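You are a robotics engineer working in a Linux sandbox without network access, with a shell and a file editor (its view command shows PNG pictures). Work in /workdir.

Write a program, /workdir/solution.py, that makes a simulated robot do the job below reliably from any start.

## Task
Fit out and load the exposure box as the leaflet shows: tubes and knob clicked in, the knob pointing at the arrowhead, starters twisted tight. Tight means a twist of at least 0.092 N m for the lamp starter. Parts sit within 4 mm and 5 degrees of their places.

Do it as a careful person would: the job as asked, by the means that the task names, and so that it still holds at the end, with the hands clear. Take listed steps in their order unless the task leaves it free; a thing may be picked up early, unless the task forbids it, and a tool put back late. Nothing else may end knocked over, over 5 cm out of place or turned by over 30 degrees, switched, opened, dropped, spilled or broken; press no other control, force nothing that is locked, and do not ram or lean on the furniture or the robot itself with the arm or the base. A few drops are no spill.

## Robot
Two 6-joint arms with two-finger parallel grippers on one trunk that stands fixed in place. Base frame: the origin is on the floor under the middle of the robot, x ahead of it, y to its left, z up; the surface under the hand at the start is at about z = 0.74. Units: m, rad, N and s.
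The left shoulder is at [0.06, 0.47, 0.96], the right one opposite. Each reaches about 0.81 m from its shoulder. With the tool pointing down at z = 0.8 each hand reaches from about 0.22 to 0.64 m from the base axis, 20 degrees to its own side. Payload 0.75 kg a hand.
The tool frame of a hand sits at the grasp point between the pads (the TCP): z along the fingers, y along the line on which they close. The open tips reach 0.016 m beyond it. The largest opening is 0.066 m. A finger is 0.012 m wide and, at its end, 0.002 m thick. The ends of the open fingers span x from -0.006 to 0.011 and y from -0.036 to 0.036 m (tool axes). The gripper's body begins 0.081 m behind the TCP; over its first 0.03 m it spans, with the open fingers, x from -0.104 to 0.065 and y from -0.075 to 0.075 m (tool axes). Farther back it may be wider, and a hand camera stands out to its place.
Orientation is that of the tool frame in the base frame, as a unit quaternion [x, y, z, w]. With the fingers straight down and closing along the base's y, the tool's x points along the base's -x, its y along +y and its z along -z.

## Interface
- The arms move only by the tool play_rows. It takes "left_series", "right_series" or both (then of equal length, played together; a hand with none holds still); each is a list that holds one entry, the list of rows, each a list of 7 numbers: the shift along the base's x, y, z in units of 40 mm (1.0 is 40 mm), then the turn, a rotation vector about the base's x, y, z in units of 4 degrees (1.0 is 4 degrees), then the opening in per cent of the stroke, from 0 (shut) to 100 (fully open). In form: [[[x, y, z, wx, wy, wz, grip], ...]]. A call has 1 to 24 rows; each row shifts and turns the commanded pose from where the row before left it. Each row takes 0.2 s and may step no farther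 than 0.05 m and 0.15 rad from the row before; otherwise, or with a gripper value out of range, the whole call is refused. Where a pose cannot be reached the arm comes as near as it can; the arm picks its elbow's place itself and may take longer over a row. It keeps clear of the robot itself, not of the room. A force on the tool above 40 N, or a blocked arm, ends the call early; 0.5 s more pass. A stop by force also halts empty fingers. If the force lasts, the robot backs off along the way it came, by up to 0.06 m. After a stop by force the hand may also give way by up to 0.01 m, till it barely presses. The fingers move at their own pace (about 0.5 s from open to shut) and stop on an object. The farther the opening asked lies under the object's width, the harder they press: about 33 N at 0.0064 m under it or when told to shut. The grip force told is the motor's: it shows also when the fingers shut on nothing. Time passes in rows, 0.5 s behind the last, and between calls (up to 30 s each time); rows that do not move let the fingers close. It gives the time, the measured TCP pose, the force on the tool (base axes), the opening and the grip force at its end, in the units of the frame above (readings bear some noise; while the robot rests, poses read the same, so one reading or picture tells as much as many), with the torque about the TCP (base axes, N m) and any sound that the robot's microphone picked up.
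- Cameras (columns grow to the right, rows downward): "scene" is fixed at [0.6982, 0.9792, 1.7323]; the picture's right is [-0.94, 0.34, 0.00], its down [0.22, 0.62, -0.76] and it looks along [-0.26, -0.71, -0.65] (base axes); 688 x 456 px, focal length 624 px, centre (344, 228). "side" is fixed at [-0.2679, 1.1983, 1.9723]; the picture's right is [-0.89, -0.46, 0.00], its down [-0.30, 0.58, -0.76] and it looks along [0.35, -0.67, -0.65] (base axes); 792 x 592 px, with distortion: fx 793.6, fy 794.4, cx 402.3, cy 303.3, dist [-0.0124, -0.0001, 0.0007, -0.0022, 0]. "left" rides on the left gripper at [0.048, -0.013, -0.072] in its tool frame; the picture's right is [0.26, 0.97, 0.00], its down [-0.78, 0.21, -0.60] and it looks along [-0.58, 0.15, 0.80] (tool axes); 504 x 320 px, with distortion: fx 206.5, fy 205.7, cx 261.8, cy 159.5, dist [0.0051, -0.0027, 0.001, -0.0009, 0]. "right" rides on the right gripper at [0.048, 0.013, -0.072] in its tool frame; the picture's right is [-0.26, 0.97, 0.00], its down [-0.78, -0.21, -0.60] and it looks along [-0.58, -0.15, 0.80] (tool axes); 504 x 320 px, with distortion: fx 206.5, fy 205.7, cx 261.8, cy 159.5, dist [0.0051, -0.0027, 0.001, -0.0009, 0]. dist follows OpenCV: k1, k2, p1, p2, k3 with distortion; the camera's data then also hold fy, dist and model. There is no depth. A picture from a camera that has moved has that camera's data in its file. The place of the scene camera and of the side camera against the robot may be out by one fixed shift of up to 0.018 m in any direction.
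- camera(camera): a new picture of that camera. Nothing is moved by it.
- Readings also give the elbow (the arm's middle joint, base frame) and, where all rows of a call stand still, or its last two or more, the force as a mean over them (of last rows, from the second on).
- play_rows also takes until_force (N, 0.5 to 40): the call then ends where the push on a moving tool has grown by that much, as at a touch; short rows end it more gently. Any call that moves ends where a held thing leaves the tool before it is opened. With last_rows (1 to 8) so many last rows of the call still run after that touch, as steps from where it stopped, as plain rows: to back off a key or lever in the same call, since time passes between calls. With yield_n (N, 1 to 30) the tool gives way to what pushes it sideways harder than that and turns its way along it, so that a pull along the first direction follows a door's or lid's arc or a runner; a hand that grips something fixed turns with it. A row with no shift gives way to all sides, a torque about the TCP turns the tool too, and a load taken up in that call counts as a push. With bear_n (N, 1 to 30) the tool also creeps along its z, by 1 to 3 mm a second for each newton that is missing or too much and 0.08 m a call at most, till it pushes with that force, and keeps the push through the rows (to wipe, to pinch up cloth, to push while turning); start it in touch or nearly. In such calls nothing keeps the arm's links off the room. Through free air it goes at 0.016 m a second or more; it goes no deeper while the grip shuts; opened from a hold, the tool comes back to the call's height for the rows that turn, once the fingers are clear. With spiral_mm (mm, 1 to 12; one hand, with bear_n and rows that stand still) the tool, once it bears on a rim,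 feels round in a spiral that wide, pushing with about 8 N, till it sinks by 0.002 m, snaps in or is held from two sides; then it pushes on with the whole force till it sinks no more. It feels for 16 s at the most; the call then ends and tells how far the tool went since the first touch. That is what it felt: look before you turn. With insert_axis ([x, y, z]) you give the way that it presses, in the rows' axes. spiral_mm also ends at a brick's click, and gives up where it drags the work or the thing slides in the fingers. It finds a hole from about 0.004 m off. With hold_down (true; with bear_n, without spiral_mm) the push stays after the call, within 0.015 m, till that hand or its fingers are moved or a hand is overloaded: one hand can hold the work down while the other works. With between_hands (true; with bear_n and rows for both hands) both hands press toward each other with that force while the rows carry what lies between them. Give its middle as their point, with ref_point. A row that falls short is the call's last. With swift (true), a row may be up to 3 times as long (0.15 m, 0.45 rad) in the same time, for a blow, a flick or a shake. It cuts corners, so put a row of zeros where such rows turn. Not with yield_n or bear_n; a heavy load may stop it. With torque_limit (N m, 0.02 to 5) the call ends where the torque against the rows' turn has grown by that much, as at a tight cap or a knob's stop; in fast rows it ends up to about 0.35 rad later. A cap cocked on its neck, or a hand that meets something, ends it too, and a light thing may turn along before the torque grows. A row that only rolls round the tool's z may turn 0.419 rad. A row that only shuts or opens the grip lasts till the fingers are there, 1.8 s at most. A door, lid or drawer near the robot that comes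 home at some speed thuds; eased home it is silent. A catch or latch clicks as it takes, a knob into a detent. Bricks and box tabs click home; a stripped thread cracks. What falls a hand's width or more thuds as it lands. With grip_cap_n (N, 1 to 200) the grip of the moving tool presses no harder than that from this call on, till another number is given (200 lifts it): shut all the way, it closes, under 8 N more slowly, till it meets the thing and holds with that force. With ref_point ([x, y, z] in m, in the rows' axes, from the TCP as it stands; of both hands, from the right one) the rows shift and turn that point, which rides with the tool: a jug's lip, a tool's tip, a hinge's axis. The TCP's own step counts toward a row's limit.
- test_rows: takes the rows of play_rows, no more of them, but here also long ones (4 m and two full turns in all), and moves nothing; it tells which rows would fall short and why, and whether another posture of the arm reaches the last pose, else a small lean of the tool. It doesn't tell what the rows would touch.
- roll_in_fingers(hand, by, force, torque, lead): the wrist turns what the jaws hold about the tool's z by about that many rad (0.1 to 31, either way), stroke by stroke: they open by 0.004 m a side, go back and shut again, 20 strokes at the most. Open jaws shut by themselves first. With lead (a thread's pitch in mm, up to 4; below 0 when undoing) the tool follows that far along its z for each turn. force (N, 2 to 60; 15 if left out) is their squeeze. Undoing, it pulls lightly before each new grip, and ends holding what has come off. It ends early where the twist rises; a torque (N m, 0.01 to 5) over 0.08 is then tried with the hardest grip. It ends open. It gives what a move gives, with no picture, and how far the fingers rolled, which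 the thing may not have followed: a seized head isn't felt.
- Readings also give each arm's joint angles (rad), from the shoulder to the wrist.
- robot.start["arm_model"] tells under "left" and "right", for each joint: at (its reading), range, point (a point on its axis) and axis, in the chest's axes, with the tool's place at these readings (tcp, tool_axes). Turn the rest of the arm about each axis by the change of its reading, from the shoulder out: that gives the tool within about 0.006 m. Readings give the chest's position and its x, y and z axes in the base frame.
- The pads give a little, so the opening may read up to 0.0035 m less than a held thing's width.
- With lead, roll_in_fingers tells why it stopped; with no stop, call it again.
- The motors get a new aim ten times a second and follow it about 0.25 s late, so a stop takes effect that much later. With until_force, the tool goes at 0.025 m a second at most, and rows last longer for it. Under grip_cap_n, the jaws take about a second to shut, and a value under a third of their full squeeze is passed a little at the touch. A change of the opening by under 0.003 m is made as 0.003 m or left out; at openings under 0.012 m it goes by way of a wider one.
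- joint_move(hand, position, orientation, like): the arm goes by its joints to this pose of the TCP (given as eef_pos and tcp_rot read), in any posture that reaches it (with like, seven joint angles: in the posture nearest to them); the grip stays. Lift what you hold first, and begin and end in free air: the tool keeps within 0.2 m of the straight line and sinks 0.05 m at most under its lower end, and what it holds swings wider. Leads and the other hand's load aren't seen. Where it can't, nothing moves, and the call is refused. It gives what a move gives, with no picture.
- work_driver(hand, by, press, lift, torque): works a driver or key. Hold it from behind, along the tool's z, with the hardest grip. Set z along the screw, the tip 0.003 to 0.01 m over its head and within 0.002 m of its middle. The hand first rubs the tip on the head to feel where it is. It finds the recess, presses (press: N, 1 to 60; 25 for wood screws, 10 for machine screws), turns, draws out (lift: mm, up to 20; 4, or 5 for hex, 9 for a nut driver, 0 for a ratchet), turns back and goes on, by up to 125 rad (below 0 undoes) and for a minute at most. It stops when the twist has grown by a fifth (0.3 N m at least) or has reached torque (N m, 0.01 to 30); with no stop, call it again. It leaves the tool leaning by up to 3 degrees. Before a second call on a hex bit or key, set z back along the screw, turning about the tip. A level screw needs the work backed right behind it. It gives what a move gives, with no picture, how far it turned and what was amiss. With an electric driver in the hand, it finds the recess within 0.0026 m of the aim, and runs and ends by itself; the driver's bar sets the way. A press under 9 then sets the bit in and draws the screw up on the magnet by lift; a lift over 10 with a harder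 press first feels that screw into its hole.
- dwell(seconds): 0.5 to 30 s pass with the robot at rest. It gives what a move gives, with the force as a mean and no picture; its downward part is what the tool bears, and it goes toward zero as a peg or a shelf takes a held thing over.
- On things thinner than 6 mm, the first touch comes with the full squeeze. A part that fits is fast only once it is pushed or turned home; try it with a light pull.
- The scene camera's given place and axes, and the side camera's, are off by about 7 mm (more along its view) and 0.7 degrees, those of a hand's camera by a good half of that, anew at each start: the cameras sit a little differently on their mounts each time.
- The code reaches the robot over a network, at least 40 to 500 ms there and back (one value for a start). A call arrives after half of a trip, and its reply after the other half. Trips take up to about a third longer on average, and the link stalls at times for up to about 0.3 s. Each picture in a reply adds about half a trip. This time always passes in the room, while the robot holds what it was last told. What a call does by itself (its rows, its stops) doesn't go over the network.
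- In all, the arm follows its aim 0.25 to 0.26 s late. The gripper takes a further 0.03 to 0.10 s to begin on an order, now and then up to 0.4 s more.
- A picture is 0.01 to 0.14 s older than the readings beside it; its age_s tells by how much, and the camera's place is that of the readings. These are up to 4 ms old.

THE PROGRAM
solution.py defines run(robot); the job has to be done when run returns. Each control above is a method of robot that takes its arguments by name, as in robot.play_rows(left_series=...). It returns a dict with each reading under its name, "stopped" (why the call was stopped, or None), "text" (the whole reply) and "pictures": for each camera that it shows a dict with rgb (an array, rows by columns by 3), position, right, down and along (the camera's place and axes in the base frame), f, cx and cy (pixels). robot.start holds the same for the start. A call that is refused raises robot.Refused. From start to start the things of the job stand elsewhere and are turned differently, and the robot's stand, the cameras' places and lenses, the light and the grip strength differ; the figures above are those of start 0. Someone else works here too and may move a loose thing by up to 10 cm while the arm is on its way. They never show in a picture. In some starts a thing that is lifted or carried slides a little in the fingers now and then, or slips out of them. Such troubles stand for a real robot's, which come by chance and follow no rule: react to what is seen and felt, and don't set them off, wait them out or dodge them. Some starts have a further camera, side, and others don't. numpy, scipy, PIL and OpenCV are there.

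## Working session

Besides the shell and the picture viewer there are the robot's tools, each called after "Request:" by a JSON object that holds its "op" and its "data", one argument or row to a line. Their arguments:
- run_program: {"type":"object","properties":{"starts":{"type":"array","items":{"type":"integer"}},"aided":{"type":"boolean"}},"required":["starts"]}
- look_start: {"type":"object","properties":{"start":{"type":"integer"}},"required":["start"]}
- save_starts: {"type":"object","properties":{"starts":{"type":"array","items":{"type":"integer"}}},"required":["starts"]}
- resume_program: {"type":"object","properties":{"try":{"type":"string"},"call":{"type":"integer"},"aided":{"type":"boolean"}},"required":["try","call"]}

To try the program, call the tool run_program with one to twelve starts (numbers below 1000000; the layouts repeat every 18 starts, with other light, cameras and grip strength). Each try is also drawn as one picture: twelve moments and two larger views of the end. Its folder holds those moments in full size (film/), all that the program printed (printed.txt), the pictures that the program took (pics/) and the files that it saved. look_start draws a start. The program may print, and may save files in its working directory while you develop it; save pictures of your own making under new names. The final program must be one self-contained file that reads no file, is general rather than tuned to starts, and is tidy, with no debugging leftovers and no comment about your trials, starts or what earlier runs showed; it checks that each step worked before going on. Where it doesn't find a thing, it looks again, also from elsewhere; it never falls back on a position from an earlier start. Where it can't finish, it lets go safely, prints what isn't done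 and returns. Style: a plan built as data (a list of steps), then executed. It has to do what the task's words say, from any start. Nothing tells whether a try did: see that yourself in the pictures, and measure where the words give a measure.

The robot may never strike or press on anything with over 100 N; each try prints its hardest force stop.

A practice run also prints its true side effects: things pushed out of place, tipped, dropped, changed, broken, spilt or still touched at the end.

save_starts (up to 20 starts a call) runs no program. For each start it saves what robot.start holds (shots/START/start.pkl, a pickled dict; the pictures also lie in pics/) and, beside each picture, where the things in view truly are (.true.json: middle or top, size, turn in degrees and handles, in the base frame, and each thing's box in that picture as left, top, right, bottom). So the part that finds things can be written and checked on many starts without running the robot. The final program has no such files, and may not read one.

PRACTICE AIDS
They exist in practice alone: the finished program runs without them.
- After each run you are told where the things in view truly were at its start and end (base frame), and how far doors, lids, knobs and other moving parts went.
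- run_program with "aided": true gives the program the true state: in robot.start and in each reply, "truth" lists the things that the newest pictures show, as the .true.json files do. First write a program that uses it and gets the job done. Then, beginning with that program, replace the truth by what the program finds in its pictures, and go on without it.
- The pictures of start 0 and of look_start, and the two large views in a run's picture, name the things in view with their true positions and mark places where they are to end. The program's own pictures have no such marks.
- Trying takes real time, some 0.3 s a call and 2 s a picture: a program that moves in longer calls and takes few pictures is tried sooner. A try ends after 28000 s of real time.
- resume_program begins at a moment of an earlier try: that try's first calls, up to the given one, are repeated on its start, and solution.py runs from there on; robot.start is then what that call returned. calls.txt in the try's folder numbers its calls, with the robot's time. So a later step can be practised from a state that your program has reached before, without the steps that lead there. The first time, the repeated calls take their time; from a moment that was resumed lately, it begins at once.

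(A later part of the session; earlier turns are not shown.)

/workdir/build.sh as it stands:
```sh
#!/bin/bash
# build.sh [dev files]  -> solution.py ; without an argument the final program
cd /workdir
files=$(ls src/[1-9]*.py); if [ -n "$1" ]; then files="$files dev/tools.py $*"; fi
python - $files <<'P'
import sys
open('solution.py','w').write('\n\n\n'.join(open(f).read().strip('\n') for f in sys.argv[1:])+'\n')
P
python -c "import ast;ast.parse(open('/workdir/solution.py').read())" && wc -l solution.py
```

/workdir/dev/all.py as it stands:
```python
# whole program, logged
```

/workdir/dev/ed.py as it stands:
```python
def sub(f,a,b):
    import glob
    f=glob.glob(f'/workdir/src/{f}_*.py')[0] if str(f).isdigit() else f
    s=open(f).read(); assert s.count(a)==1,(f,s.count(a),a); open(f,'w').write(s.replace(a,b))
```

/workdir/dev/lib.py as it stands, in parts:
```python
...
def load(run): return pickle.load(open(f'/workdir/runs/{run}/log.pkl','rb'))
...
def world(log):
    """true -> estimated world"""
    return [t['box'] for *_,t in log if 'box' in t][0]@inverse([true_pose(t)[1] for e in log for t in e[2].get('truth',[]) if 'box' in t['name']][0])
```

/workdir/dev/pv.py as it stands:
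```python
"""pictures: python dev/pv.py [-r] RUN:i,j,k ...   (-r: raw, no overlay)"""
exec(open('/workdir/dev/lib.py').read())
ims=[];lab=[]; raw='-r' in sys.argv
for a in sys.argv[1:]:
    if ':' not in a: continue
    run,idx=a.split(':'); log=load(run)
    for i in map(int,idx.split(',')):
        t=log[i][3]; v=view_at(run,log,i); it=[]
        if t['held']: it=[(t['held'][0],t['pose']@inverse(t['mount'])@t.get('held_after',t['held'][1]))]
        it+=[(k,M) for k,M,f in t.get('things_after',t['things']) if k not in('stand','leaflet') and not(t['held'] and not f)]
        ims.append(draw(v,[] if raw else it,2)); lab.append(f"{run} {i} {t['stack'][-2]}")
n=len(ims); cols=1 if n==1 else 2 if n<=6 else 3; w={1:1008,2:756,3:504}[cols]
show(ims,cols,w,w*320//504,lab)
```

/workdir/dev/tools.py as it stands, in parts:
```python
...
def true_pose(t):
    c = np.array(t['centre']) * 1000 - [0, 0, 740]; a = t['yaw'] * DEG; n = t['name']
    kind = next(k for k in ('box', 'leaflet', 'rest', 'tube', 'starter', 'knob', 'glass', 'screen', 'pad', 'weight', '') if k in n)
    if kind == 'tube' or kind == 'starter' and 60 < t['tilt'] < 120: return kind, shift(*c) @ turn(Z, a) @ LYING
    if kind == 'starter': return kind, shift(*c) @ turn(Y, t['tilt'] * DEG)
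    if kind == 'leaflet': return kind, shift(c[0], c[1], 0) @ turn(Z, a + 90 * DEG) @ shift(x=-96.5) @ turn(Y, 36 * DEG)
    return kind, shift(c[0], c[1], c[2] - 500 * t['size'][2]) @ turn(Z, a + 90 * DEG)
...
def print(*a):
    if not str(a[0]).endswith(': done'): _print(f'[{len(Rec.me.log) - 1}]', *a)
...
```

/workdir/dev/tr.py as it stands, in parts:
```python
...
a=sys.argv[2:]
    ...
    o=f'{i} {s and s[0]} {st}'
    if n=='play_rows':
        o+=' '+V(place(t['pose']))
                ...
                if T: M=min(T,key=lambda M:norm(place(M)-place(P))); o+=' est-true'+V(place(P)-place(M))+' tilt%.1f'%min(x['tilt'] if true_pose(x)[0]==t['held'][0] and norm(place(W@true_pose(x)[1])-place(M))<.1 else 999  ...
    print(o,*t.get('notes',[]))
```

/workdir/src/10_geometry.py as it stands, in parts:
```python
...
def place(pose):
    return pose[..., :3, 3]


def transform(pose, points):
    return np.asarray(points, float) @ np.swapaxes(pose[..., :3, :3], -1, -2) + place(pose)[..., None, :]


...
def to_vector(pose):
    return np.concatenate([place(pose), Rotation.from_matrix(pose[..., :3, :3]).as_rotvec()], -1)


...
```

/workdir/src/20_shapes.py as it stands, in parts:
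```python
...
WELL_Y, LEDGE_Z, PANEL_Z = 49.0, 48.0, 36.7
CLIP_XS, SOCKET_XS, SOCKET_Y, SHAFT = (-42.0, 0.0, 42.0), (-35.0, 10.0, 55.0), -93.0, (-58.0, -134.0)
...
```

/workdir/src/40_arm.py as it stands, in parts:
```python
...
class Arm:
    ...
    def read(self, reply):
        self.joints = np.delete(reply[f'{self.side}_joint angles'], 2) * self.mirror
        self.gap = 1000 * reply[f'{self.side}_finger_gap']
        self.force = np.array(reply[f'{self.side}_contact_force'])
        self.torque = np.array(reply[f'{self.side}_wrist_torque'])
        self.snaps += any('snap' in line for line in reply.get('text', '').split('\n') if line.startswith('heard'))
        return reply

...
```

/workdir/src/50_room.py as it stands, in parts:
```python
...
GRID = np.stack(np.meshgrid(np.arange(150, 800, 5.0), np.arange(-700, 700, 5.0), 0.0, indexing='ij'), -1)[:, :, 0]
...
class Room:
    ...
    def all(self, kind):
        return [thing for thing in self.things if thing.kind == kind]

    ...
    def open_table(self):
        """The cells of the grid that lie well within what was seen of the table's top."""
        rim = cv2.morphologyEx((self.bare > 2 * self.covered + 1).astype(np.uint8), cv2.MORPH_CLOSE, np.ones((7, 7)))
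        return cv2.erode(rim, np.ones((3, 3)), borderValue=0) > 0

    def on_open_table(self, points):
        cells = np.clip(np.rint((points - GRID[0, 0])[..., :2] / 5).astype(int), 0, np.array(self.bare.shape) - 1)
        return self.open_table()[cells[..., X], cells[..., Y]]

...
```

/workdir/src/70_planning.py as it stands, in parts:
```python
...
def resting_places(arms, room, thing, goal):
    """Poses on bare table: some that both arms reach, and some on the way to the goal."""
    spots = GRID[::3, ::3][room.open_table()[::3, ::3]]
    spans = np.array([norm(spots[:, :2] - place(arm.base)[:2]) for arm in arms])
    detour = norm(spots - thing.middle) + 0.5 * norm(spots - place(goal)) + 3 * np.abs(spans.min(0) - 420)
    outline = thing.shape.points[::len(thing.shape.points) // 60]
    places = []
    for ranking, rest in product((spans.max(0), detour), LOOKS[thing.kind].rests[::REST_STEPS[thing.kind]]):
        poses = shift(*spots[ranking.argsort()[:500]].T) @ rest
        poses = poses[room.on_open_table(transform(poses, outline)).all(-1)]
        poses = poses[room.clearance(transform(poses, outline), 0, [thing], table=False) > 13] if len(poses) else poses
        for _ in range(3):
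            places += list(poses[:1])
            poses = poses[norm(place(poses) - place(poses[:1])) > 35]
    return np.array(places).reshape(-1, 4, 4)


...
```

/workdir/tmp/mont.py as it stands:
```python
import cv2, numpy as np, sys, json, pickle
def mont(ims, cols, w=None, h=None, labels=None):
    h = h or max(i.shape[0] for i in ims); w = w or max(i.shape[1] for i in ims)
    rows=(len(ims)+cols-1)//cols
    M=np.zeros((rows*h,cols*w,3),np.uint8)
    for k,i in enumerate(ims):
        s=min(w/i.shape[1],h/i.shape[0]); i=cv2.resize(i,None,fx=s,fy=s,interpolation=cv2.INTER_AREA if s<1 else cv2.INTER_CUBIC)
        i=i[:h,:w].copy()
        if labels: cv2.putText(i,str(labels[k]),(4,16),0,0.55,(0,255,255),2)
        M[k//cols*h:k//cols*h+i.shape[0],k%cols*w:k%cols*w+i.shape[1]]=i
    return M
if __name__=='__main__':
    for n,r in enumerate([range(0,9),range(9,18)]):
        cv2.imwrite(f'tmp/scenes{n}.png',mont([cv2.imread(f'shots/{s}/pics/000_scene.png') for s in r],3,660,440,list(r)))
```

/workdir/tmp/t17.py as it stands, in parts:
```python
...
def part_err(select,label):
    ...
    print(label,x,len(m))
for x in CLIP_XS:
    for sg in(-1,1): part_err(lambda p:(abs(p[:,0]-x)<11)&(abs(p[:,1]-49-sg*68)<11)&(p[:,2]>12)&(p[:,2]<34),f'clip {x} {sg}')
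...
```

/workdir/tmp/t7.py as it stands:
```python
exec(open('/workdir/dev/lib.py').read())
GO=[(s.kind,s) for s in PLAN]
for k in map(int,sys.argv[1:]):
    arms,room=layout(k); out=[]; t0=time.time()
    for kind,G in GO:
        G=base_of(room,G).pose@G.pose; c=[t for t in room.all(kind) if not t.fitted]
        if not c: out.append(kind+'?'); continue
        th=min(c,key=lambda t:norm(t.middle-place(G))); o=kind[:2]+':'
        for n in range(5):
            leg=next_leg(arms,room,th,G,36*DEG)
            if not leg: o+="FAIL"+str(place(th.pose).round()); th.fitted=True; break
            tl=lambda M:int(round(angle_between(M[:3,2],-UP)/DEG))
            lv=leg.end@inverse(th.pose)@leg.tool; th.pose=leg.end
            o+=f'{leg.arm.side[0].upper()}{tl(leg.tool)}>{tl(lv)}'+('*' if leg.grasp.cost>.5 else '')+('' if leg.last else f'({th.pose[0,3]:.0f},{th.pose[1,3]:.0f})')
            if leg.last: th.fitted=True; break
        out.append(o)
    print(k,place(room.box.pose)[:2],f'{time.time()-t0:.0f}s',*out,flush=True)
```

```bash
cd /workdir && python - <<'E'
exec(open('dev/ed.py').read())
sub(70,"spots = GRID[::3, ::3][room.open_table()[::3, ::3]]","spots = GRID[::2, ::3][room.open_table()[::2, ::3]]")
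sub(70,"argsort()[:500]","argsort()[:700]")
sub(70,"poses = poses[room.on_open_table(transform(poses, outline)).all(-1)]","poses = poses[room.on_open_table(transform(poses, 0.9 * outline)).all(-1)]")
sub(70,"table=False) > 13]","table=False) > 12]")
E
(python tmp/t7.py 2 3 > tmp/o1 2>&1 &); python tmp/t7.py 14 5 > tmp/o2 2>&1; sleep 5; cat tmp/o1 tmp/o2; ./build.sh dev/all.py
```

```text
2 [485.  51.] 24s tu:R10>0(300,5)L0>10 tu:R10>0(300,5)L0>0 tu:R0>0(300,5)L0>10 st:R0>0(350,5)L45>45(350,5)R24>24 st:R12>12 st:R0>0(430,-280)R45>45(350,5)R12>12 kn:R0>0 gl:L12>12 sc:L0>0 pa:R0>0(340,5)L0>0 we:R0>0(320,5)L0>0 we:R24>24
3 [435.  51.] 20s tu:R0>0(270,-25)L0>10 tu:R0>0(270,-25)L0>0 tu:R0>0(270,-25)L0>10 st:R12>12 st:R34>56(400,-205)R0>0 st:R34>56(410,-190)R0>0 kn:R0>0 gl:L0>0 sc:L0>0 pa:R0>0(290,5)L0>0 we:R0>0(270,5)L0>0 we:R24>24
14 [485.  51.] 25s tu:R0>0(300,5)L0>10 tu:R10>0(300,5)L0>0 tu:R10>0(300,5)L0>10 st:R0>0(350,5)L45>45(350,5)R24>24 st:R12>12(340,-25)L45>45(350,5)R12>12 st:R0>0 kn:R0>0 gl:L0>0 sc:L0>0 pa:R0>0(340,5)L0>0 we:R0>0(320,5)L0>0 we:R24>24
5 [435.  51.] 27s tu:R0>0(280,5)L0>10 tu:R0>0(280,5)L0>0 tu:R20>0*(280,5)L0>10 st:R0>0(400,-160)FAIL[ 400. -160.   10.] st:R0>0(400,-220)R34>56(370,-190)R0>0 st:R0>0 kn:R0>0 gl:L0>0 sc:L0>0 pa:R0>0(290,5)L0>0 we:R0>0(270,5)L0>0 we:R24>24
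1680 solution.py
```

```bash
cd /workdir && python - <<'E'
exec(open('dev/ed.py').read())
sub(70,"        for _ in range(3):\n            places","        for _ in range(10 if thing.kind in ('starter', 'weight') and rest[Z, Z] > 0.9 else 3):\n            places")
E
python tmp/t7.py 5; ./build.sh dev/all.py
```

```text
5 [435.  51.] 30s tu:R0>0(280,5)L0>10 tu:R0>0(280,5)L0>0 tu:R20>0*(280,5)L0>10 st:R0>0(400,-160)R0>0(390,-205)R45>45(380,-145)R12>12 st:R0>0(400,-220)R45>45(360,-145)R0>0 st:R0>0 kn:R0>0 gl:L0>0 sc:L0>0 pa:R0>0(290,5)L0>0 we:R0>0(270,5)L0>0 we:R24>24
1680 solution.py
```

Request:
{"op": "run_program", "data": {
  "starts": [0,3,8],
  "aided": true
}}

```text
start 0: the program ran to its end; ended at 666 s after 397 calls; force stops 0; side effects: none; picture: runs/017_start0/film.png
truly, at the start (base frame, m): framed glass middle [0.557, 0.316, 0.749], turned -170.0 degrees; pink coated screen middle [0.288, 0.374, 0.754], turned 105.0 degrees; pressure pad middle [0.236, -0.295, 0.765], turned -94.0 degrees; red ring weight middle [0.486, -0.538, 0.75], turned -110.0 degrees; red ring weight middle [0.26, -0.443, 0.75], turned -105.0 degrees; lamp tube middle [0.445, -0.353, 0.753], turned -111.0 degrees; lamp starter middle [0.312, -0.279, 0.75], turned 87.0 degrees; lamp tube middle [0.478, -0.366, 0.753], turned -111.0 degrees; lamp starter middle [0.353, -0.256, 0.758], turned -60.0 degrees; lamp tube middle [0.61, -0.427, 0.748], turned 88.0 degrees; lamp starter middle [0.374, -0.394, 0.75], turned -162.0 degrees; timer knob middle [0.355, -0.517, 0.748], turned 97.0 degrees; exposure box middle [0.385, -0.049, 0.767], turned -90.0 degrees; tube rest middle [0.479, -0.366, 0.746], turned -111.0 degrees; exposure leaflet middle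 [0.631, -0.058, 0.873], turned -92.0 degrees
truly, at the end (base frame, m): framed glass middle [0.567, 0.307, 0.749], turned -171.0 degrees; pink coated screen middle [0.288, 0.374, 0.754], turned 105.0 degrees; pressure pad middle [0.236, -0.295, 0.765], turned -94.0 degrees; red ring weight middle [0.486, -0.538, 0.75], turned -110.0 degrees; red ring weight middle [0.26, -0.443, 0.75], turned -105.0 degrees; lamp tube middle [0.427, 0.0, 0.762], turned -90.0 degrees; lamp starter middle [0.395, -0.142, 0.78], turned 179.0 degrees; lamp tube middle [0.385, 0.0, 0.762], turned -90.0 degrees; lamp starter middle [0.44, -0.142, 0.78], turned -157.0 degrees; lamp tube middle [0.343, 0.0, 0.762], turned 90.0 degrees; lamp starter middle [0.35, -0.142, 0.78], turned -135.0 degrees; timer knob middle [0.327, -0.183, 0.783], turned -90.0 degrees; tube rest middle [0.478, -0.366, 0.746], turned -111.0 degrees
[358] glass, attempt 1: the fingers met something at the glass
[367] glass, attempt 2: the fingers met something at the glass
[375] glass, attempt 3: the fingers met something at the glass
[383] glass, attempt 4: the fingers met something at the glass
[391] glass, attempt 5: the fingers met something at the glass
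[393] Stopped: gave up on glass. Not done: glass, screen, pad, weight 1, weight 2.
time 665.6 cpu 49 calls 398

start 3: the program ran to its end; ended at 796 s after 470 calls; force stops 0; side effects: none; picture: runs/017_start3/film.png
truly, at the start (base frame, m): framed glass middle [0.649, 0.422, 0.749], turned 77.0 degrees; pink coated screen middle [0.427, 0.395, 0.754], turned -81.0 degrees; pressure pad middle [0.306, -0.217, 0.765], turned -123.0 degrees; red ring weight middle [0.282, -0.342, 0.75], turned -9.0 degrees; red ring weight middle [0.632, -0.327, 0.75], turned 166.0 degrees; lamp tube middle [0.483, -0.281, 0.753], turned -92.0 degrees; lamp starter middle [0.563, -0.134, 0.75], turned -155.0 degrees; lamp tube middle [0.519, -0.282, 0.753], turned -92.0 degrees; lamp starter middle [0.499, -0.153, 0.758], turned -102.0 degrees; lamp tube middle [0.555, -0.284, 0.753], turned -92.0 degrees; lamp starter middle [0.408, -0.242, 0.75], turned 18.0 degrees; timer knob middle [0.437, -0.383, 0.748], turned -17.0 degrees; exposure box middle [0.435, 0.051, 0.767], turned -90.0 degrees; tube rest middle [0.52, -0.282, 0.746], turned -92.0 degrees; exposure leaflet middle [0.728, -0.016, 0.873], turned -85.0 degrees
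truly, at the end (base frame, m): framed glass middle [0.435, 0.099, 0.795], turned -90.0 degrees; pink coated screen middle [0.436, 0.098, 0.805], turned 90.0 degrees; pressure pad middle [0.437, 0.098, 0.818], turned -91.0 degrees; red ring weight middle [0.436, 0.057, 0.824], turned -140.0 degrees; red ring weight middle [0.436, 0.14, 0.824], turned -104.0 degrees; lamp tube middle [0.477, 0.1, 0.762], turned -90.0 degrees; lamp starter middle [0.445, -0.042, 0.78], turned 179.0 degrees; lamp tube middle [0.435, 0.1, 0.762], turned -90.0 degrees; lamp starter middle [0.49, -0.042, 0.78], turned 173.0 degrees; lamp tube middle [0.393, 0.1, 0.762], turned -90.0 degrees; lamp starter middle [0.4, -0.042, 0.78], turned -148.0 degrees; timer knob middle [0.377, -0.083, 0.783], turned -90.0 degrees; tube rest middle [0.522, -0.282, 0.746], turned -93.0 degrees
time 795.5 cpu 47 calls 471

start 8: the program ran to its end; ended at 1003 s after 491 calls; force stops 0; side effects: none; picture: runs/017_start8/film.png
truly, at the start (base frame, m): framed glass middle [0.551, 0.42, 0.749], turned -126.0 degrees; pink coated screen middle [0.281, 0.45, 0.754], turned -89.0 degrees; pressure pad middle [0.269, -0.324, 0.765], turned -134.0 degrees; red ring weight middle [0.294, -0.5, 0.75], turned -45.0 degrees; red ring weight middle [0.314, -0.155, 0.75], turned 124.0 degrees; lamp tube middle [0.449, -0.254, 0.753], turned -89.0 degrees; lamp starter middle [0.496, -0.138, 0.75], turned 94.0 degrees; lamp tube middle [0.569, -0.221, 0.748], turned 94.0 degrees; lamp starter middle [0.406, -0.154, 0.758], turned -97.0 degrees; lamp tube middle [0.547, -0.378, 0.748], turned 5.0 degrees; lamp starter middle [0.382, -0.325, 0.75], turned 51.0 degrees; timer knob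 middle [0.422, -0.419, 0.748], turned 168.0 degrees; exposure box middle [0.385, 0.051, 0.767], turned -90.0 degrees; tube rest middle [0.486, -0.253, 0.746], turned -89.0 degrees; exposure leaflet middle [0.732, 0.033, 0.873], turned -96.0 degrees
truly, at the end (base frame, m): framed glass middle [0.386, 0.101, 0.795], turned -90.0 degrees; pink coated screen middle [0.384, 0.1, 0.805], turned -90.0 degrees; pressure pad middle [0.382, 0.102, 0.818], turned 90.0 degrees; red ring weight middle [0.383, 0.06, 0.824], turned -113.0 degrees; red ring weight middle [0.382, 0.144, 0.824], turned -85.0 degrees; lamp tube middle [0.385, 0.1, 0.762], turned -90.0 degrees; lamp starter middle [0.395, -0.042, 0.78], turned 35.0 degrees; lamp tube middle [0.427, 0.1, 0.762], turned -90.0 degrees; lamp starter middle [0.44, -0.042, 0.78], turned -177.0 degrees; lamp tube middle [0.343, 0.1, 0.762], turned -90.0 degrees; lamp starter middle [0.35, -0.042, 0.78], turned -155.0 degrees; timer knob middle [0.327, -0.083, 0.783], turned -90.0 degrees; tube rest middle [0.484, -0.257, 0.746], turned -96.0 degrees
[213] starter 1, attempt 1: the fingers met something at the starter
time 1002.9 cpu 65 calls 492
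```

View /workdir/runs/017_start3/film.png

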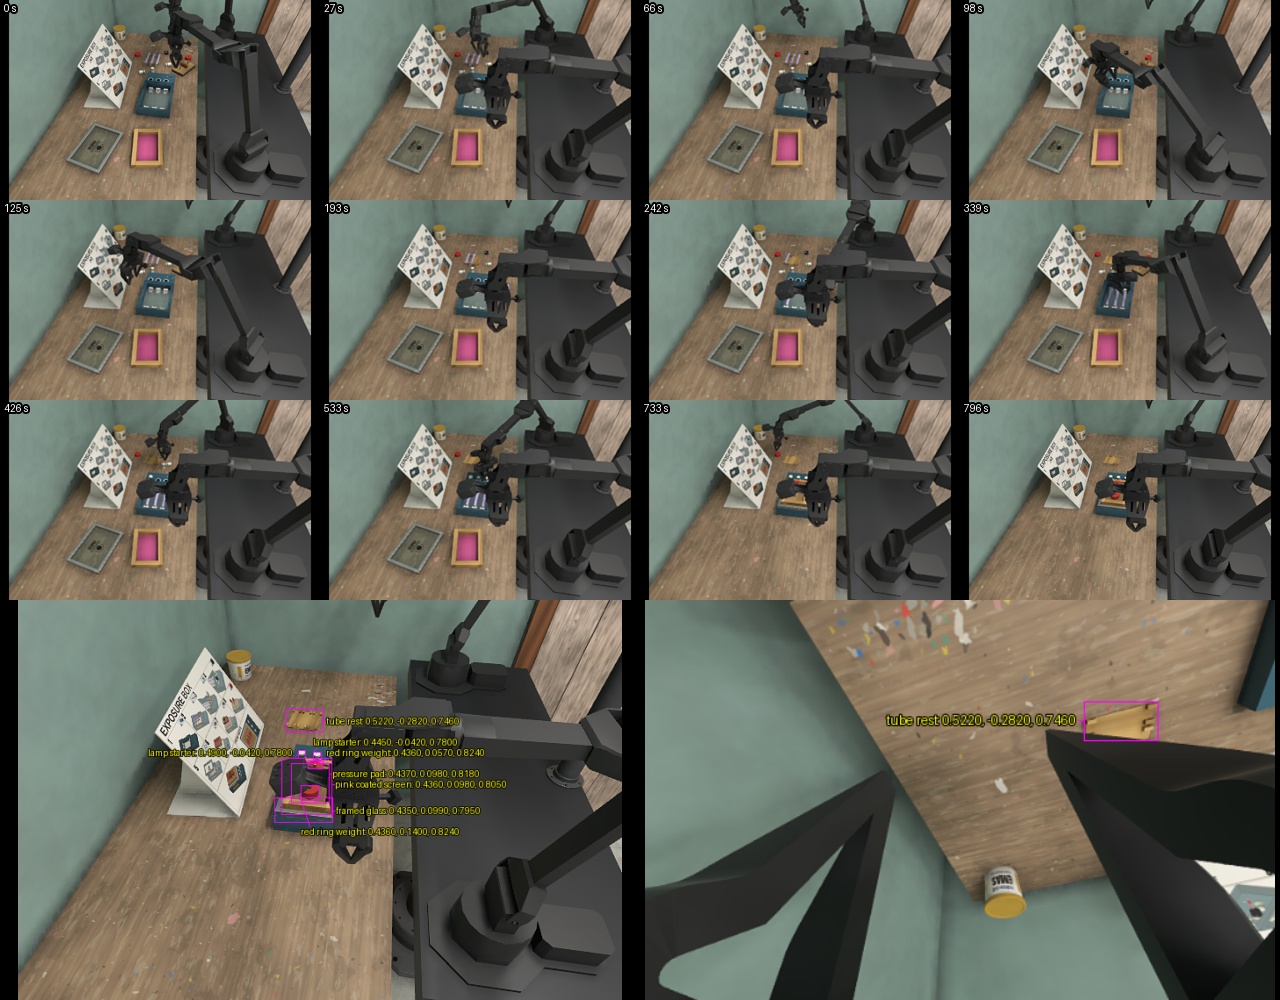

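```bash
cd /workdir
sed -i "s/    print(o,\*t.get('notes',\[\]))/    print(o,*[x.replace('array','').replace('np.True_','T').replace('np.False_','F') for x in t.get('notes',[])])/" dev/tr.py; python dev/tr.py 017_start0 352 376 | cut -c1-200; python dev/tr.py 017_start0 starter1| cut -c1-200
```

```text
352 r misfit seen(1.0,-0.5,-0.1) misfit 1.7 2.3 leg ('left', 21, 10, 0, ([569., 308.,  -5.]), ([379.,  -3.,  48.]), True)
145 r fetch>travel (349.0,-256.5,85.7) err(0.9,-0.4,-2.1)
146 r fetch
147 r close_on>glide (349.2,-256.5,64.3) err(-0.3,-0.2,1.0) F(3,1,4) g33.5
148 r close_on>glide (347.6,-257.5,38.0) err(-1.9,-1.2,-1.3) F(-2,-3,4) g33.5
149 r fetch>close_on>grip (348.3,-256.4,38.0) F(0,-1,4) g19.5
150 r close_on>glide (348.1,-256.6,60.8) err(-0.2,-0.2,-2.2) F(-2,-2,-8) g19.5 held(346.5,-258.0,41.1)
151 r lower_into>travel (434.4,-143.4,100.5) err(-0.3,0.7,3.8)
152 r lower_into>glide (434.6,-144.2,80.3) err(-0.1,0.0,-0.4) F(2,3,4) g19.5 held(433.2,-145.5,60.6)
153 r lower_into>look_in_hand seen(0.1,0.3,0.0) inhand(0.1,-0.0,0.3)(0.1,-1.3,0.0) est-true(-0.2,0.0,2.4) tilt0.0
154 r lower_into>glide (436.3,-143.8,73.2) err(1.2,-0.2,3.3) F(-13,-11,4) g19.5 held(434.7,-145.5,53.3)
155 r lower_into>glide (434.9,-143.7,69.9) err(-1.4,0.1,-3.3) push9 F(3,5,5) g19.5 held(433.3,-145.5,50.0)
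156 r lower_into>glide (435.8,-143.6,63.3) err(0.6,0.0,3.9) F(-12,-10,8) g19.5 held(434.1,-145.3,43.5)
157 r let_go>glide (435.5,-143.9,63.4) err(-0.3,-0.3,0.0) F(-6,-4,-4) g19.5 held(433.8,-145.6,43.5)
158 r twist_tight>let_go>grip (436.2,-143.5,63.3) F(-5,-5,-2) g33.5 Tz-0.03 j6 -1 held(434.6,-145.1,43.4)
159 r let_go>glide (436.3,-143.3,111.1) err(0.1,0.2,-2.2) F(-2,-1,-7) g33.5
160 r twist_tight>travel (435.4,-143.9,93.3) err(0.0,-0.5,1.8) Tz-0.04 j6 -3
161 r twist_tight seen(0.4,0.1,0.3)
162 r settle>glide (436.6,-142.4,84.9) err(0.8,0.9,1.1) F(-7,-5,2) g33.5
163 r settle>nudge (435.1,-143.7,83.9) err(-0.7,-0.5,-1.0) F(-1,-2,-0) g33.5
164 r twist_tight>glide (436.8,-142.7,63.0) err(1.0,0.6,1.2) F(3,2,4) g33.5 Tz-0.06 j6 -3
165 r twist_tight>grip (436.8,-142.7,62.5) F(6,6,9) g19.5 Tz0.04 j6 -3
166 r twist_tight (436.5,-148.1,60.8) err(0.4,-0.9,-1.0) push5 F(2,1,11) g19.5 Tz0.05 j6 80
167 r twist_tight (435.7,-148.4,60.3) err(0.0,-0.7,-1.5) push5 F(6,4,14) g19.5 Tz0.17 j6 91
168 r twist_tight (435.8,-148.3,60.5) err(0.6,-0.3,-1.3) push5 F(8,4,13) g19.5 Tz0.31 j6 103
169 r twist_tight (434.7,-149.1,59.7) err(0.1,-0.8,-2.1) push5 F(8,4,11) g19.5 Tz0.21 j6 116
170 r twist_tight>grip (433.9,-149.3,58.4) F(4,3,4) g33.5 Tz0.03 j6 116
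171 r twist_tight>glide (433.2,-147.9,87.0) err(-0.6,1.4,-1.4) F(-2,0,-6) g33.5 Tz0.01 j6 116
172 r twist_tight>glide (432.5,-148.0,106.9) err(-0.7,-0.1,-0.0) F(-1,-1,-7) g33.5 Tz0.01 j6 115
173 r misfit seen(0.2,0.1,-0.6) misfit 0.6 1.1 leg ('right', 13, 21, 0, ([ 303., -285.,    9.]), ([ 430., -280.,   10.]), False)Traceback (most recent call last):
  File "/workdir/dev/tr.py", line 21, in <module>
    o+=' '+V(place(t['pose']))
                   ~^^^^^^^^
KeyError: 'pose'
```

```bash
cd /workdir && sed -i "s/    if n=='play_rows':/    if n=='play_rows' and 'pose' not in t: continue\n    if n=='play_rows':/" dev/tr.py; python dev/tr.py 017_start0 353 376 | cut -c1-200; for s in glass screen pad weight1 ; do python dev/tr.py 017_start3 $s | cut -c1-170; done
```

```text
354 r make_way>travel (311.1,-477.3,316.3) err(-2.0,-4.2,-0.7)
355 l fetch>travel (563.9,380.0,68.7) err(3.7,-0.6,2.5)
356 l fetch
357 l close_on>glide (559.2,379.9,39.4) err(-0.9,-0.7,-0.7) F(3,-1,4) g25.0
358 l close_on>glide (563.9,379.8,24.7) err(3.8,-0.8,8.6) F(-14,2,14) g25.0 SETBACK the fingers met something at the glass
359 l recover>grip (564.5,381.1,24.2) F(-16,4,12) g34.8
360 l recover>glide (564.3,381.3,62.3) err(-0.2,0.2,-1.9) F(-0,0,-7) g35.0 leg ('left', 14, 10, 0, ([569., 308.,  -5.]), ([379.,  -3.,  48.]), True)
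362 l fetch>travel (552.3,379.6,64.0) err(-2.0,-0.0,-2.1)
363 l fetch
364 l close_on>glide (558.6,380.0,42.4) err(4.3,0.4,2.3) F(-14,3,2) g25.0
365 l settle>glide (555.2,380.6,42.4) err(0.9,1.0,2.2) F(-9,2,2) g25.0
366 l settle>nudge (553.2,380.0,41.4) err(-1.0,0.4,-1.0) F(3,-1,-0) g25.0
367 l close_on>glide (553.8,379.8,23.8) err(-0.4,0.2,7.7) F(-5,2,17) g24.5 SETBACK the fingers met something at the glass
368 l recover>grip (554.6,381.0,23.8) F(-5,2,17) g34.0
369 l recover>glide (552.7,381.2,61.2) err(-1.9,0.2,-2.7) F(-2,1,-7) g34.5 leg ('left', 21, 10, 0, ([569., 308.,  -5.]), ([379.,  -3.,  48.]), True)
371 l fetch>travel (560.2,380.7,68.0) err(0.0,0.1,1.9)
372 l fetch
373 l close_on>glide (562.9,380.6,41.2) err(2.8,0.0,1.1) F(-13,4,3) g24.5
374 l settle>nudge (559.7,380.7,41.2) err(-0.4,0.1,0.0) F(4,-2,-1) g24.5
375 l close_on>glide (562.4,378.2,23.9) err(2.3,-2.3,7.8) F(-15,3,13) g24.3 SETBACK the fingers met something at the glass
376 l recover>grip (563.5,379.4,24.2) F(-16,2,12) g34.0
330 r make_way>travel (321.3,-467.3,315.9) err(-0.6,-0.6,-0.0)
331 l fetch>travel (578.2,446.2,73.5) err(1.8,1.6,1.4)
332 l fetch
333 l close_on>glide (575.7,443.8,45.0) err(-0.7,-0.8,-1.1) F(-2,1,3) g25.5
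334 l close_on>glide (579.1,444.6,23.5) err(2.8,-0.1,1.4) F(-13,0,4) g25.5
335 l fetch>close_on>grip (580.3,444.9,24.0) F(-7,1,6) g11.5
336 l close_on>glide (578.3,444.9,40.5) err(-1.9,0.1,-8.5) F(1,0,-11) g11.5 held(648.2,425.6,15.7)
338 l lower_into>travel (509.0,93.8,106.8) err(3.1,-5.4,7.9)
339 l lower_into>glide (505.6,99.1,82.2) err(-0.4,-0.1,-0.7) F(1,-1,0) g11.5 held(432.6,102.6,59.1)
340 l lower_into>look_in_hand seen(-0.6,-0.7,0.8) inhand(-0.7,0.4,-2.6)(-0.4,1.2,-0.3) est-true(-0.9,-0.8,5.8) tilt1.0
341 l settle>nudge (505.7,99.3,81.1) err(0.1,0.6,-1.2) F(-3,3,-6) g11.5 held(433.1,102.4,60.8)
342 l lower_into>glide (504.5,99.2,70.2) err(-0.5,-0.0,0.7) F(14,-12,7) g11.5 held(431.9,102.3,50.3)
343 l lower_into>glide (505.4,98.5,70.0) err(0.3,-0.7,2.9) F(9,-7,9) g11.5 held(432.8,101.5,49.7)
344 l let_go>glide (505.1,98.3,71.1) err(-0.3,-0.2,1.2) F(12,-10,-2) g11.5 held(432.5,101.2,51.0)
345 l let_go>grip (505.8,99.7,70.2) F(17,-15,0) g17.8 held(433.3,102.5,49.8)
346 l let_go>glide (506.3,98.9,124.4) err(0.4,-0.7,4.2) F(-0,0,-6) g17.5
347 l misfit seen(-0.4,0.1,0.1) misfit 0.5 1.5 leg ('left', 0, 18, 0, ([423., 397.,   1.]), ([433., 103.,  51.]), True)
349 l fetch>travel (478.1,409.8,83.9) err(2.1,0.8,-0.6)
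350 l fetch
351 l close_on>glide (478.5,409.8,60.4) err(1.9,0.1,0.8) F(-9,2,4) g32.5
352 l settle>nudge (476.1,409.3,60.4) err(-0.6,-0.5,0.0) F(4,-2,-3) g32.5
353 l close_on>glide (475.9,409.7,35.9) err(-0.8,0.0,0.3) F(2,0,4) g32.5
354 l fetch>close_on>grip (475.1,409.8,34.6) F(3,0,7) g17.5
355 l close_on>glide (474.2,409.5,58.0) err(-0.9,-0.3,-1.6) F(-0,-0,-8) g17.1 held(420.7,397.2,26.5)
357 l lower_into>travel (377.0,97.9,122.1) err(-1.5,-1.0,2.1)
358 l lower_into>glide (378.5,97.1,105.3) err(0.1,-1.8,1.2) F(-2,2,3) g17.1 held(433.1,100.8,73.4)
359 l lower_into>look_in_hand seen(-0.2,-0.0,0.0) inhand(-0.4,-0.2,1.1)(-0.1,-0.0,0.0) est-true(0.0,0.7,2.3) tilt0.0
360 l settle>nudge (377.8,100.1,105.3) err(-0.2,1.0,0.0) F(-1,3,-1) g17.1 held(432.1,104.0,72.2)
361 l settle>nudge (378.4,97.5,105.3) err(0.4,-1.6,-0.0) F(1,-2,-1) g17.1 held(432.8,100.5,72.3)
362 l settle>nudge (378.3,100.1,105.3) err(0.3,1.0,0.0) F(2,-0,-2) g17.1 held(432.7,103.9,72.3)
363 l settle>nudge (378.6,99.0,105.3) err(0.5,-0.1,0.0) F(1,-0,-1) g17.1 held(433.0,102.4,72.4)
364 l lower_into>glide (376.1,100.0,93.1) err(-2.3,0.8,-1.1) F(3,-2,2) g17.1 held(430.3,103.5,59.8)
365 l lower_into>glide (377.8,98.0,86.4) err(-0.6,-1.2,3.7) F(-10,10,4) g17.1 held(432.1,101.4,53.2)
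366 l let_go>glide (378.0,97.8,86.7) err(0.2,-0.3,0.3) F(-1,2,-3) g17.1 held(432.3,101.2,53.5)
367 l let_go>grip (378.0,97.8,86.7) F(-1,2,-2) g26.2 held(432.3,101.2,53.5)
368 l let_go>glide (377.5,96.5,136.6) err(-0.5,-1.3,-0.1) F(0,0,-5) g26.2
369 l misfit seen(-0.6,-0.6,0.3) misfit 2.5 0.3 leg ('right', 0, 14, 0, ([ 305., -215.,   -1.]), ([260.,   5.,   0.]), False)
370 l make_way>travel (311.1,475.5,315.0) err(-4.0,3.3,-0.2)
371 r fetch>travel (308.4,-217.7,88.4) err(1.5,-0.8,-3.2)
372 r fetch
373 r close_on>glide (308.1,-216.8,66.5) err(0.2,0.6,-0.1) F(2,0,4) g31.8
374 r close_on>glide (307.2,-217.6,42.0) err(-0.7,-0.3,-0.6) F(1,2,5) g31.8
375 r fetch>close_on>grip (307.3,-217.5,42.0) F(0,0,7) g15.4
376 r close_on>glide (306.8,-216.7,66.8) err(-0.5,0.7,-0.2) F(-2,-2,-8) g15.4 held(304.1,-215.5,24.4)
377 r set_down>travel (261.1,7.2,75.6) err(-1.4,2.2,3.1)
378 r fetch>set_down>look_in_hand inhand(0.2,0.1,-1.0)(-0.1,-0.7,0.6) est-true(1.0,0.5,0.1) tilt1.0
379 r set_down>glide (263.7,4.8,48.8) err(0.5,-0.2,-0.6) F(-6,-14,1) g15.4 held(260.3,4.8,7.4)
380 r set_down>glide (262.8,4.6,41.7) err(-0.5,-0.3,2.3) F(-3,-7,5) g15.4 held(259.6,4.6,0.3)
381 r let_go>glide (262.5,4.3,41.7) err(-0.3,-0.3,0.0) F(-4,-8,-2) g15.4 held(259.3,4.2,0.3)
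382 r set_down>let_go>grip (262.4,4.2,42.3) F(-3,-8,-1) g32.2 held(259.3,4.0,0.9)
383 r let_go>glide (261.7,2.5,93.4) err(-0.7,-1.7,1.1) F(-0,-1,-6) g32.2 leg ('left', 0, 14, 0, ([260.,   5.,   0.]), ([432., 101.,  56.]), True)
384 r make_way>travel (323.1,-467.5,316.2) err(1.1,-0.9,0.3)
385 l fetch>travel (264.3,-0.1,95.8) err(1.7,-4.7,2.8)
386 l fetch
387 l close_on>glide (261.3,6.2,64.7) err(-1.1,2.1,-2.3) F(0,1,4) g32.2
388 l settle>nudge (262.2,3.4,63.7) err(-0.2,-0.7,-1.0) F(3,-7,-1) g32.2
389 l close_on>glide (261.9,2.2,44.8) err(-0.5,-2.0,1.8) F(-5,12,3) g32.2
390 l fetch>close_on>grip (262.1,1.7,44.8) F(-6,13,4) g15.4
391 l close_on>glide (262.0,0.7,67.6) err(-0.2,-1.0,-2.2) F(-0,0,-8) g15.4 held(258.9,0.3,22.8)
392 l lower_into>travel (436.5,102.3,149.6) err(1.5,0.8,1.7)
393 l lower_into>glide (434.0,103.3,132.1) err(-1.0,1.7,0.3) F(2,-1,3) g15.4 held(431.2,103.0,87.4)
394 l lower_into>look_in_hand seen(-0.3,-0.4,-0.5) inhand(0.2,-0.5,-2.2)(0.6,-1.2,-0.4) est-true(0.2,-0.1,2.6) tilt0.0
395 l settle>glide (435.4,100.5,128.9) err(-0.3,-0.7,0.8) F(-12,11,-2) g15.4 held(431.7,100.3,86.3)
396 l settle>nudge (436.1,102.3,129.4) err(0.4,1.1,0.6) F(-2,0,-2) g15.4 held(432.4,102.6,86.9)
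397 l settle>nudge (436.0,99.4,130.0) err(0.3,-1.7,0.6) F(3,-3,-1) g15.4 held(432.3,99.1,87.5)
398 l settle>nudge (435.2,102.6,130.9) err(-0.5,1.4,0.9) F(-6,6,-3) g15.4 held(431.3,102.9,88.4)
399 l settle>nudge (436.5,100.8,130.9) err(0.7,-0.3,-0.0) F(-3,4,-1) g15.4 held(432.9,100.7,88.3)
400 l settle>nudge (434.6,100.8,130.9) err(-1.2,-0.3,0.0) F(-5,5,-3) g15.4 held(430.6,100.8,88.4)
401 l settle>nudge (437.4,101.5,131.4) err(1.6,0.4,0.6) F(-4,4,-1) g15.4 held(434.0,101.6,88.9)
402 l lower_into>glide (435.7,99.5,115.9) err(0.0,-1.7,-2.2) F(3,-2,3) g15.4 held(431.9,99.3,73.4)
403 l lower_into>glide (436.8,100.0,98.6) err(1.1,-1.3,2.5) F(3,-3,12) g15.4 held(433.1,99.8,56.0)
404 l let_go>glide (437.6,99.1,99.7) err(0.9,-0.8,1.1) F(-5,5,-2) g15.4 held(434.1,98.9,57.1)
405 l let_go>grip (438.1,98.7,100.3) F(-3,2,-0) g22.4 held(434.6,98.4,57.7)
406 l let_go>glide (438.6,97.3,148.5) err(0.5,-1.4,-1.8) F(-1,1,-6) g22.4
407 l misfit seen(0.5,-1.0,0.1) misfit 2.8 0.6 leg ('right', 4, 44, 24, ([ 281., -338.,    1.]), ([434.,  57.,  77.]), True)
408 l make_way>travel (313.2,473.6,313.8) err(-1.9,1.5,-1.5)
409 r fetch>travel (287.1,-334.6,66.4) err(0.6,0.3,-2.8)
410 r fetch
411 r close_on>glide (287.0,-336.4,42.2) err(-0.0,0.0,-2.3) F(2,3,3) g60.2
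412 r close_on>glide (287.8,-337.5,20.1) err(0.8,-1.1,-0.3) F(3,2,4) g60.2
413 r fetch>close_on>grip (287.2,-337.3,19.6) F(4,1,7) g42.7
414 r close_on>glide (285.8,-338.6,42.9) err(-1.4,-1.4,-1.7) F(5,3,-8) g42.7 held(280.2,-341.6,25.8)
416 r lower_into>travel (434.6,52.4,146.8) err(2.4,1.1,4.1)
417 r lower_into>glide (431.3,51.2,127.5) err(-0.9,-0.2,0.8) F(4,3,2) g42.7 held(432.8,57.1,110.3)
418 r lower_into>look_in_hand seen(0.3,0.2,-0.7) inhand(-0.1,0.1,-0.8)(0.0,0.3,-0.0) est-true(0.5,0.0,3.0) tilt0.0
419 r settle>glide (433.2,51.2,125.1) err(0.6,-0.9,0.8) F(-12,-14,-1) g42.7 held(434.7,56.5,108.6)
420 r settle>nudge (432.9,50.9,125.0) err(0.4,-0.8,-0.3) F(-6,-8,-4) g42.7 held(434.4,56.2,108.4)
421 r settle>nudge (432.6,52.8,126.3) err(0.1,1.1,1.0) F(1,-0,-2) g42.7 held(434.1,58.3,109.8)
422 r settle>nudge (432.2,51.4,125.6) err(-0.3,-0.1,-0.1) F(-3,-4,-4) g42.7 held(433.6,56.8,109.1)
423 r settle>nudge (432.5,51.8,126.4) err(0.0,0.2,0.6) F(-9,-12,-5) g42.7 held(433.9,57.2,109.8)
424 r lower_into>glide (432.3,52.4,113.0) err(-0.3,0.3,-1.3) F(4,4,2) g42.7 held(433.7,57.8,96.5)
425 r lower_into>glide (432.7,53.3,93.6) err(0.0,1.2,2.7) F(2,2,6) g42.7 held(434.1,58.8,77.1)
426 r let_go>glide (433.6,54.2,94.1) err(0.9,0.9,0.5) F(8,8,-1) g42.7 held(435.2,59.8,77.6)
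427 r let_go>grip (432.1,54.5,93.8) F(-4,-5,-2) g51.8 held(433.7,60.2,77.4)
428 r let_go>glide (431.8,54.5,146.9) err(-0.4,-0.0,3.1) F(-3,-2,-6) g51.8
429 r misfit seen(0.7,0.8,-0.6) misfit 2.1 0.2 leg ('right', 1, 44, 12, ([ 633., -323.,    2.]), ([260.,  35.,  -0.]), False)
```

```bash
cd /workdir && cat > tmp/t19.py <<'E'
exec(open('/workdir/tmp/t17.py').read().split("for x in CLIP_XS")[0].replace("014_","017_"))
near=lambda a,b:abs(a-b)<.3
part_err(lambda p:near(p[:,2],0),'bottom')
part_err(lambda p:near(p[:,2],PANEL_Z)&((abs(p[:,0])>83)|(p[:,1]<-158)),'panel rim')
part_err(lambda p:near(p[:,2],LEDGE_Z)&(abs(p[:,0])<69),'ledge inner')
part_err(lambda p:near(p[:,2],LEDGE_Z)&(abs(p[:,0])>83),'ledge outer')
part_err(lambda p:near(p[:,2],54),'top')
part_err(lambda p:near(p[:,2],11),'floor')
part_err(lambda p:near(p[:,2],33),'clip top')
E
python tmp/t19.py; cat > tmp/t20.py <<'E'
exec(open('/workdir/dev/lib.py').read())
for run in sys.argv[1:]:
    log=load(run); W=world(log); i0=[i for i,e in enumerate(log) if e[3].get('step','survey')!='survey'][0]
    T={}
    for e in log[:i0+1]:
        for x in e[2].get('truth',[]): T[x['name'],tuple(np.round(x['centre'],2))]=true_pose(x)
    print(run,'W',to_vector(W)[:3],end=': ')
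    for k,M,f in [e[3]['things'] for e in log[i0:] if 'things' in e[3]][0]:
        c=[W@P for kk,P in T.values() if kk==k]
        if c and k!='box': print(k[:3],(lambda d:'(%.0f,%.0f,%.0f)'%tuple(d))(min((place(M)-place(P) for P in c),key=norm)),end=' ')
    print()
E
python tmp/t20.py 017_start0 017_start3 017_start8; python dev/pv.py 017_start0:356,363 017_start3:332,340
```

```text
41
017_start0 W [-5.52  0.01  0.  ]: lea (-1,-2,0) scr (0,1,2) gla (15,-3,-5) tub (1,-0,2) sta (0,1,-1) sta (-1,-4,-1) sta (3,1,0) pad (-0,-0,-1) kno (-0,-4,0) wei (1,-0,1) wei (2,-2,1) tub (2,-0,2) tub (2,1,3) 
017_start3 W [-1.32 -0.62  0.  ]: lea (-5,7,0) sta (1,-2,-1) sta (0,1,-0) scr (0,-0,1) gla (2,-0,0) tub (1,-1,1) tub (-1,1,1) sta (-2,1,1) pad (-2,0,-1) tub (2,-3,-3) wei (-2,2,1) kno (-2,2,0) wei (0,1,0) 
017_start8 W [-4.77 -2.47  0.  ]: lea (-5,-2,0) sta (3,-2,-0) scr (-0,-0,1) gla (2,-2,1) tub (-1,0,1) wei (-1,-1,2) tub (-0,-1,2) sta (-0,1,-0) kno (-0,-1,-0) pad (-1,-1,-1) wei (-1,-2,0) tub (1,-1,2) sta (1,-2,-1) Traceback (most recent call last):
  File "/workdir/tmp/t19.py", line 3, in <module>
    part_err(lambda p:near(p[:,2],0),'bottom')
    ~~~~~~~~^^^^^^^^^^^^^^^^^^^^^^^^^^^^^^^^^^
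  File "<string>", line 19, in part_err
ValueError: not enough values to unpack (expected 3, got 0)
```

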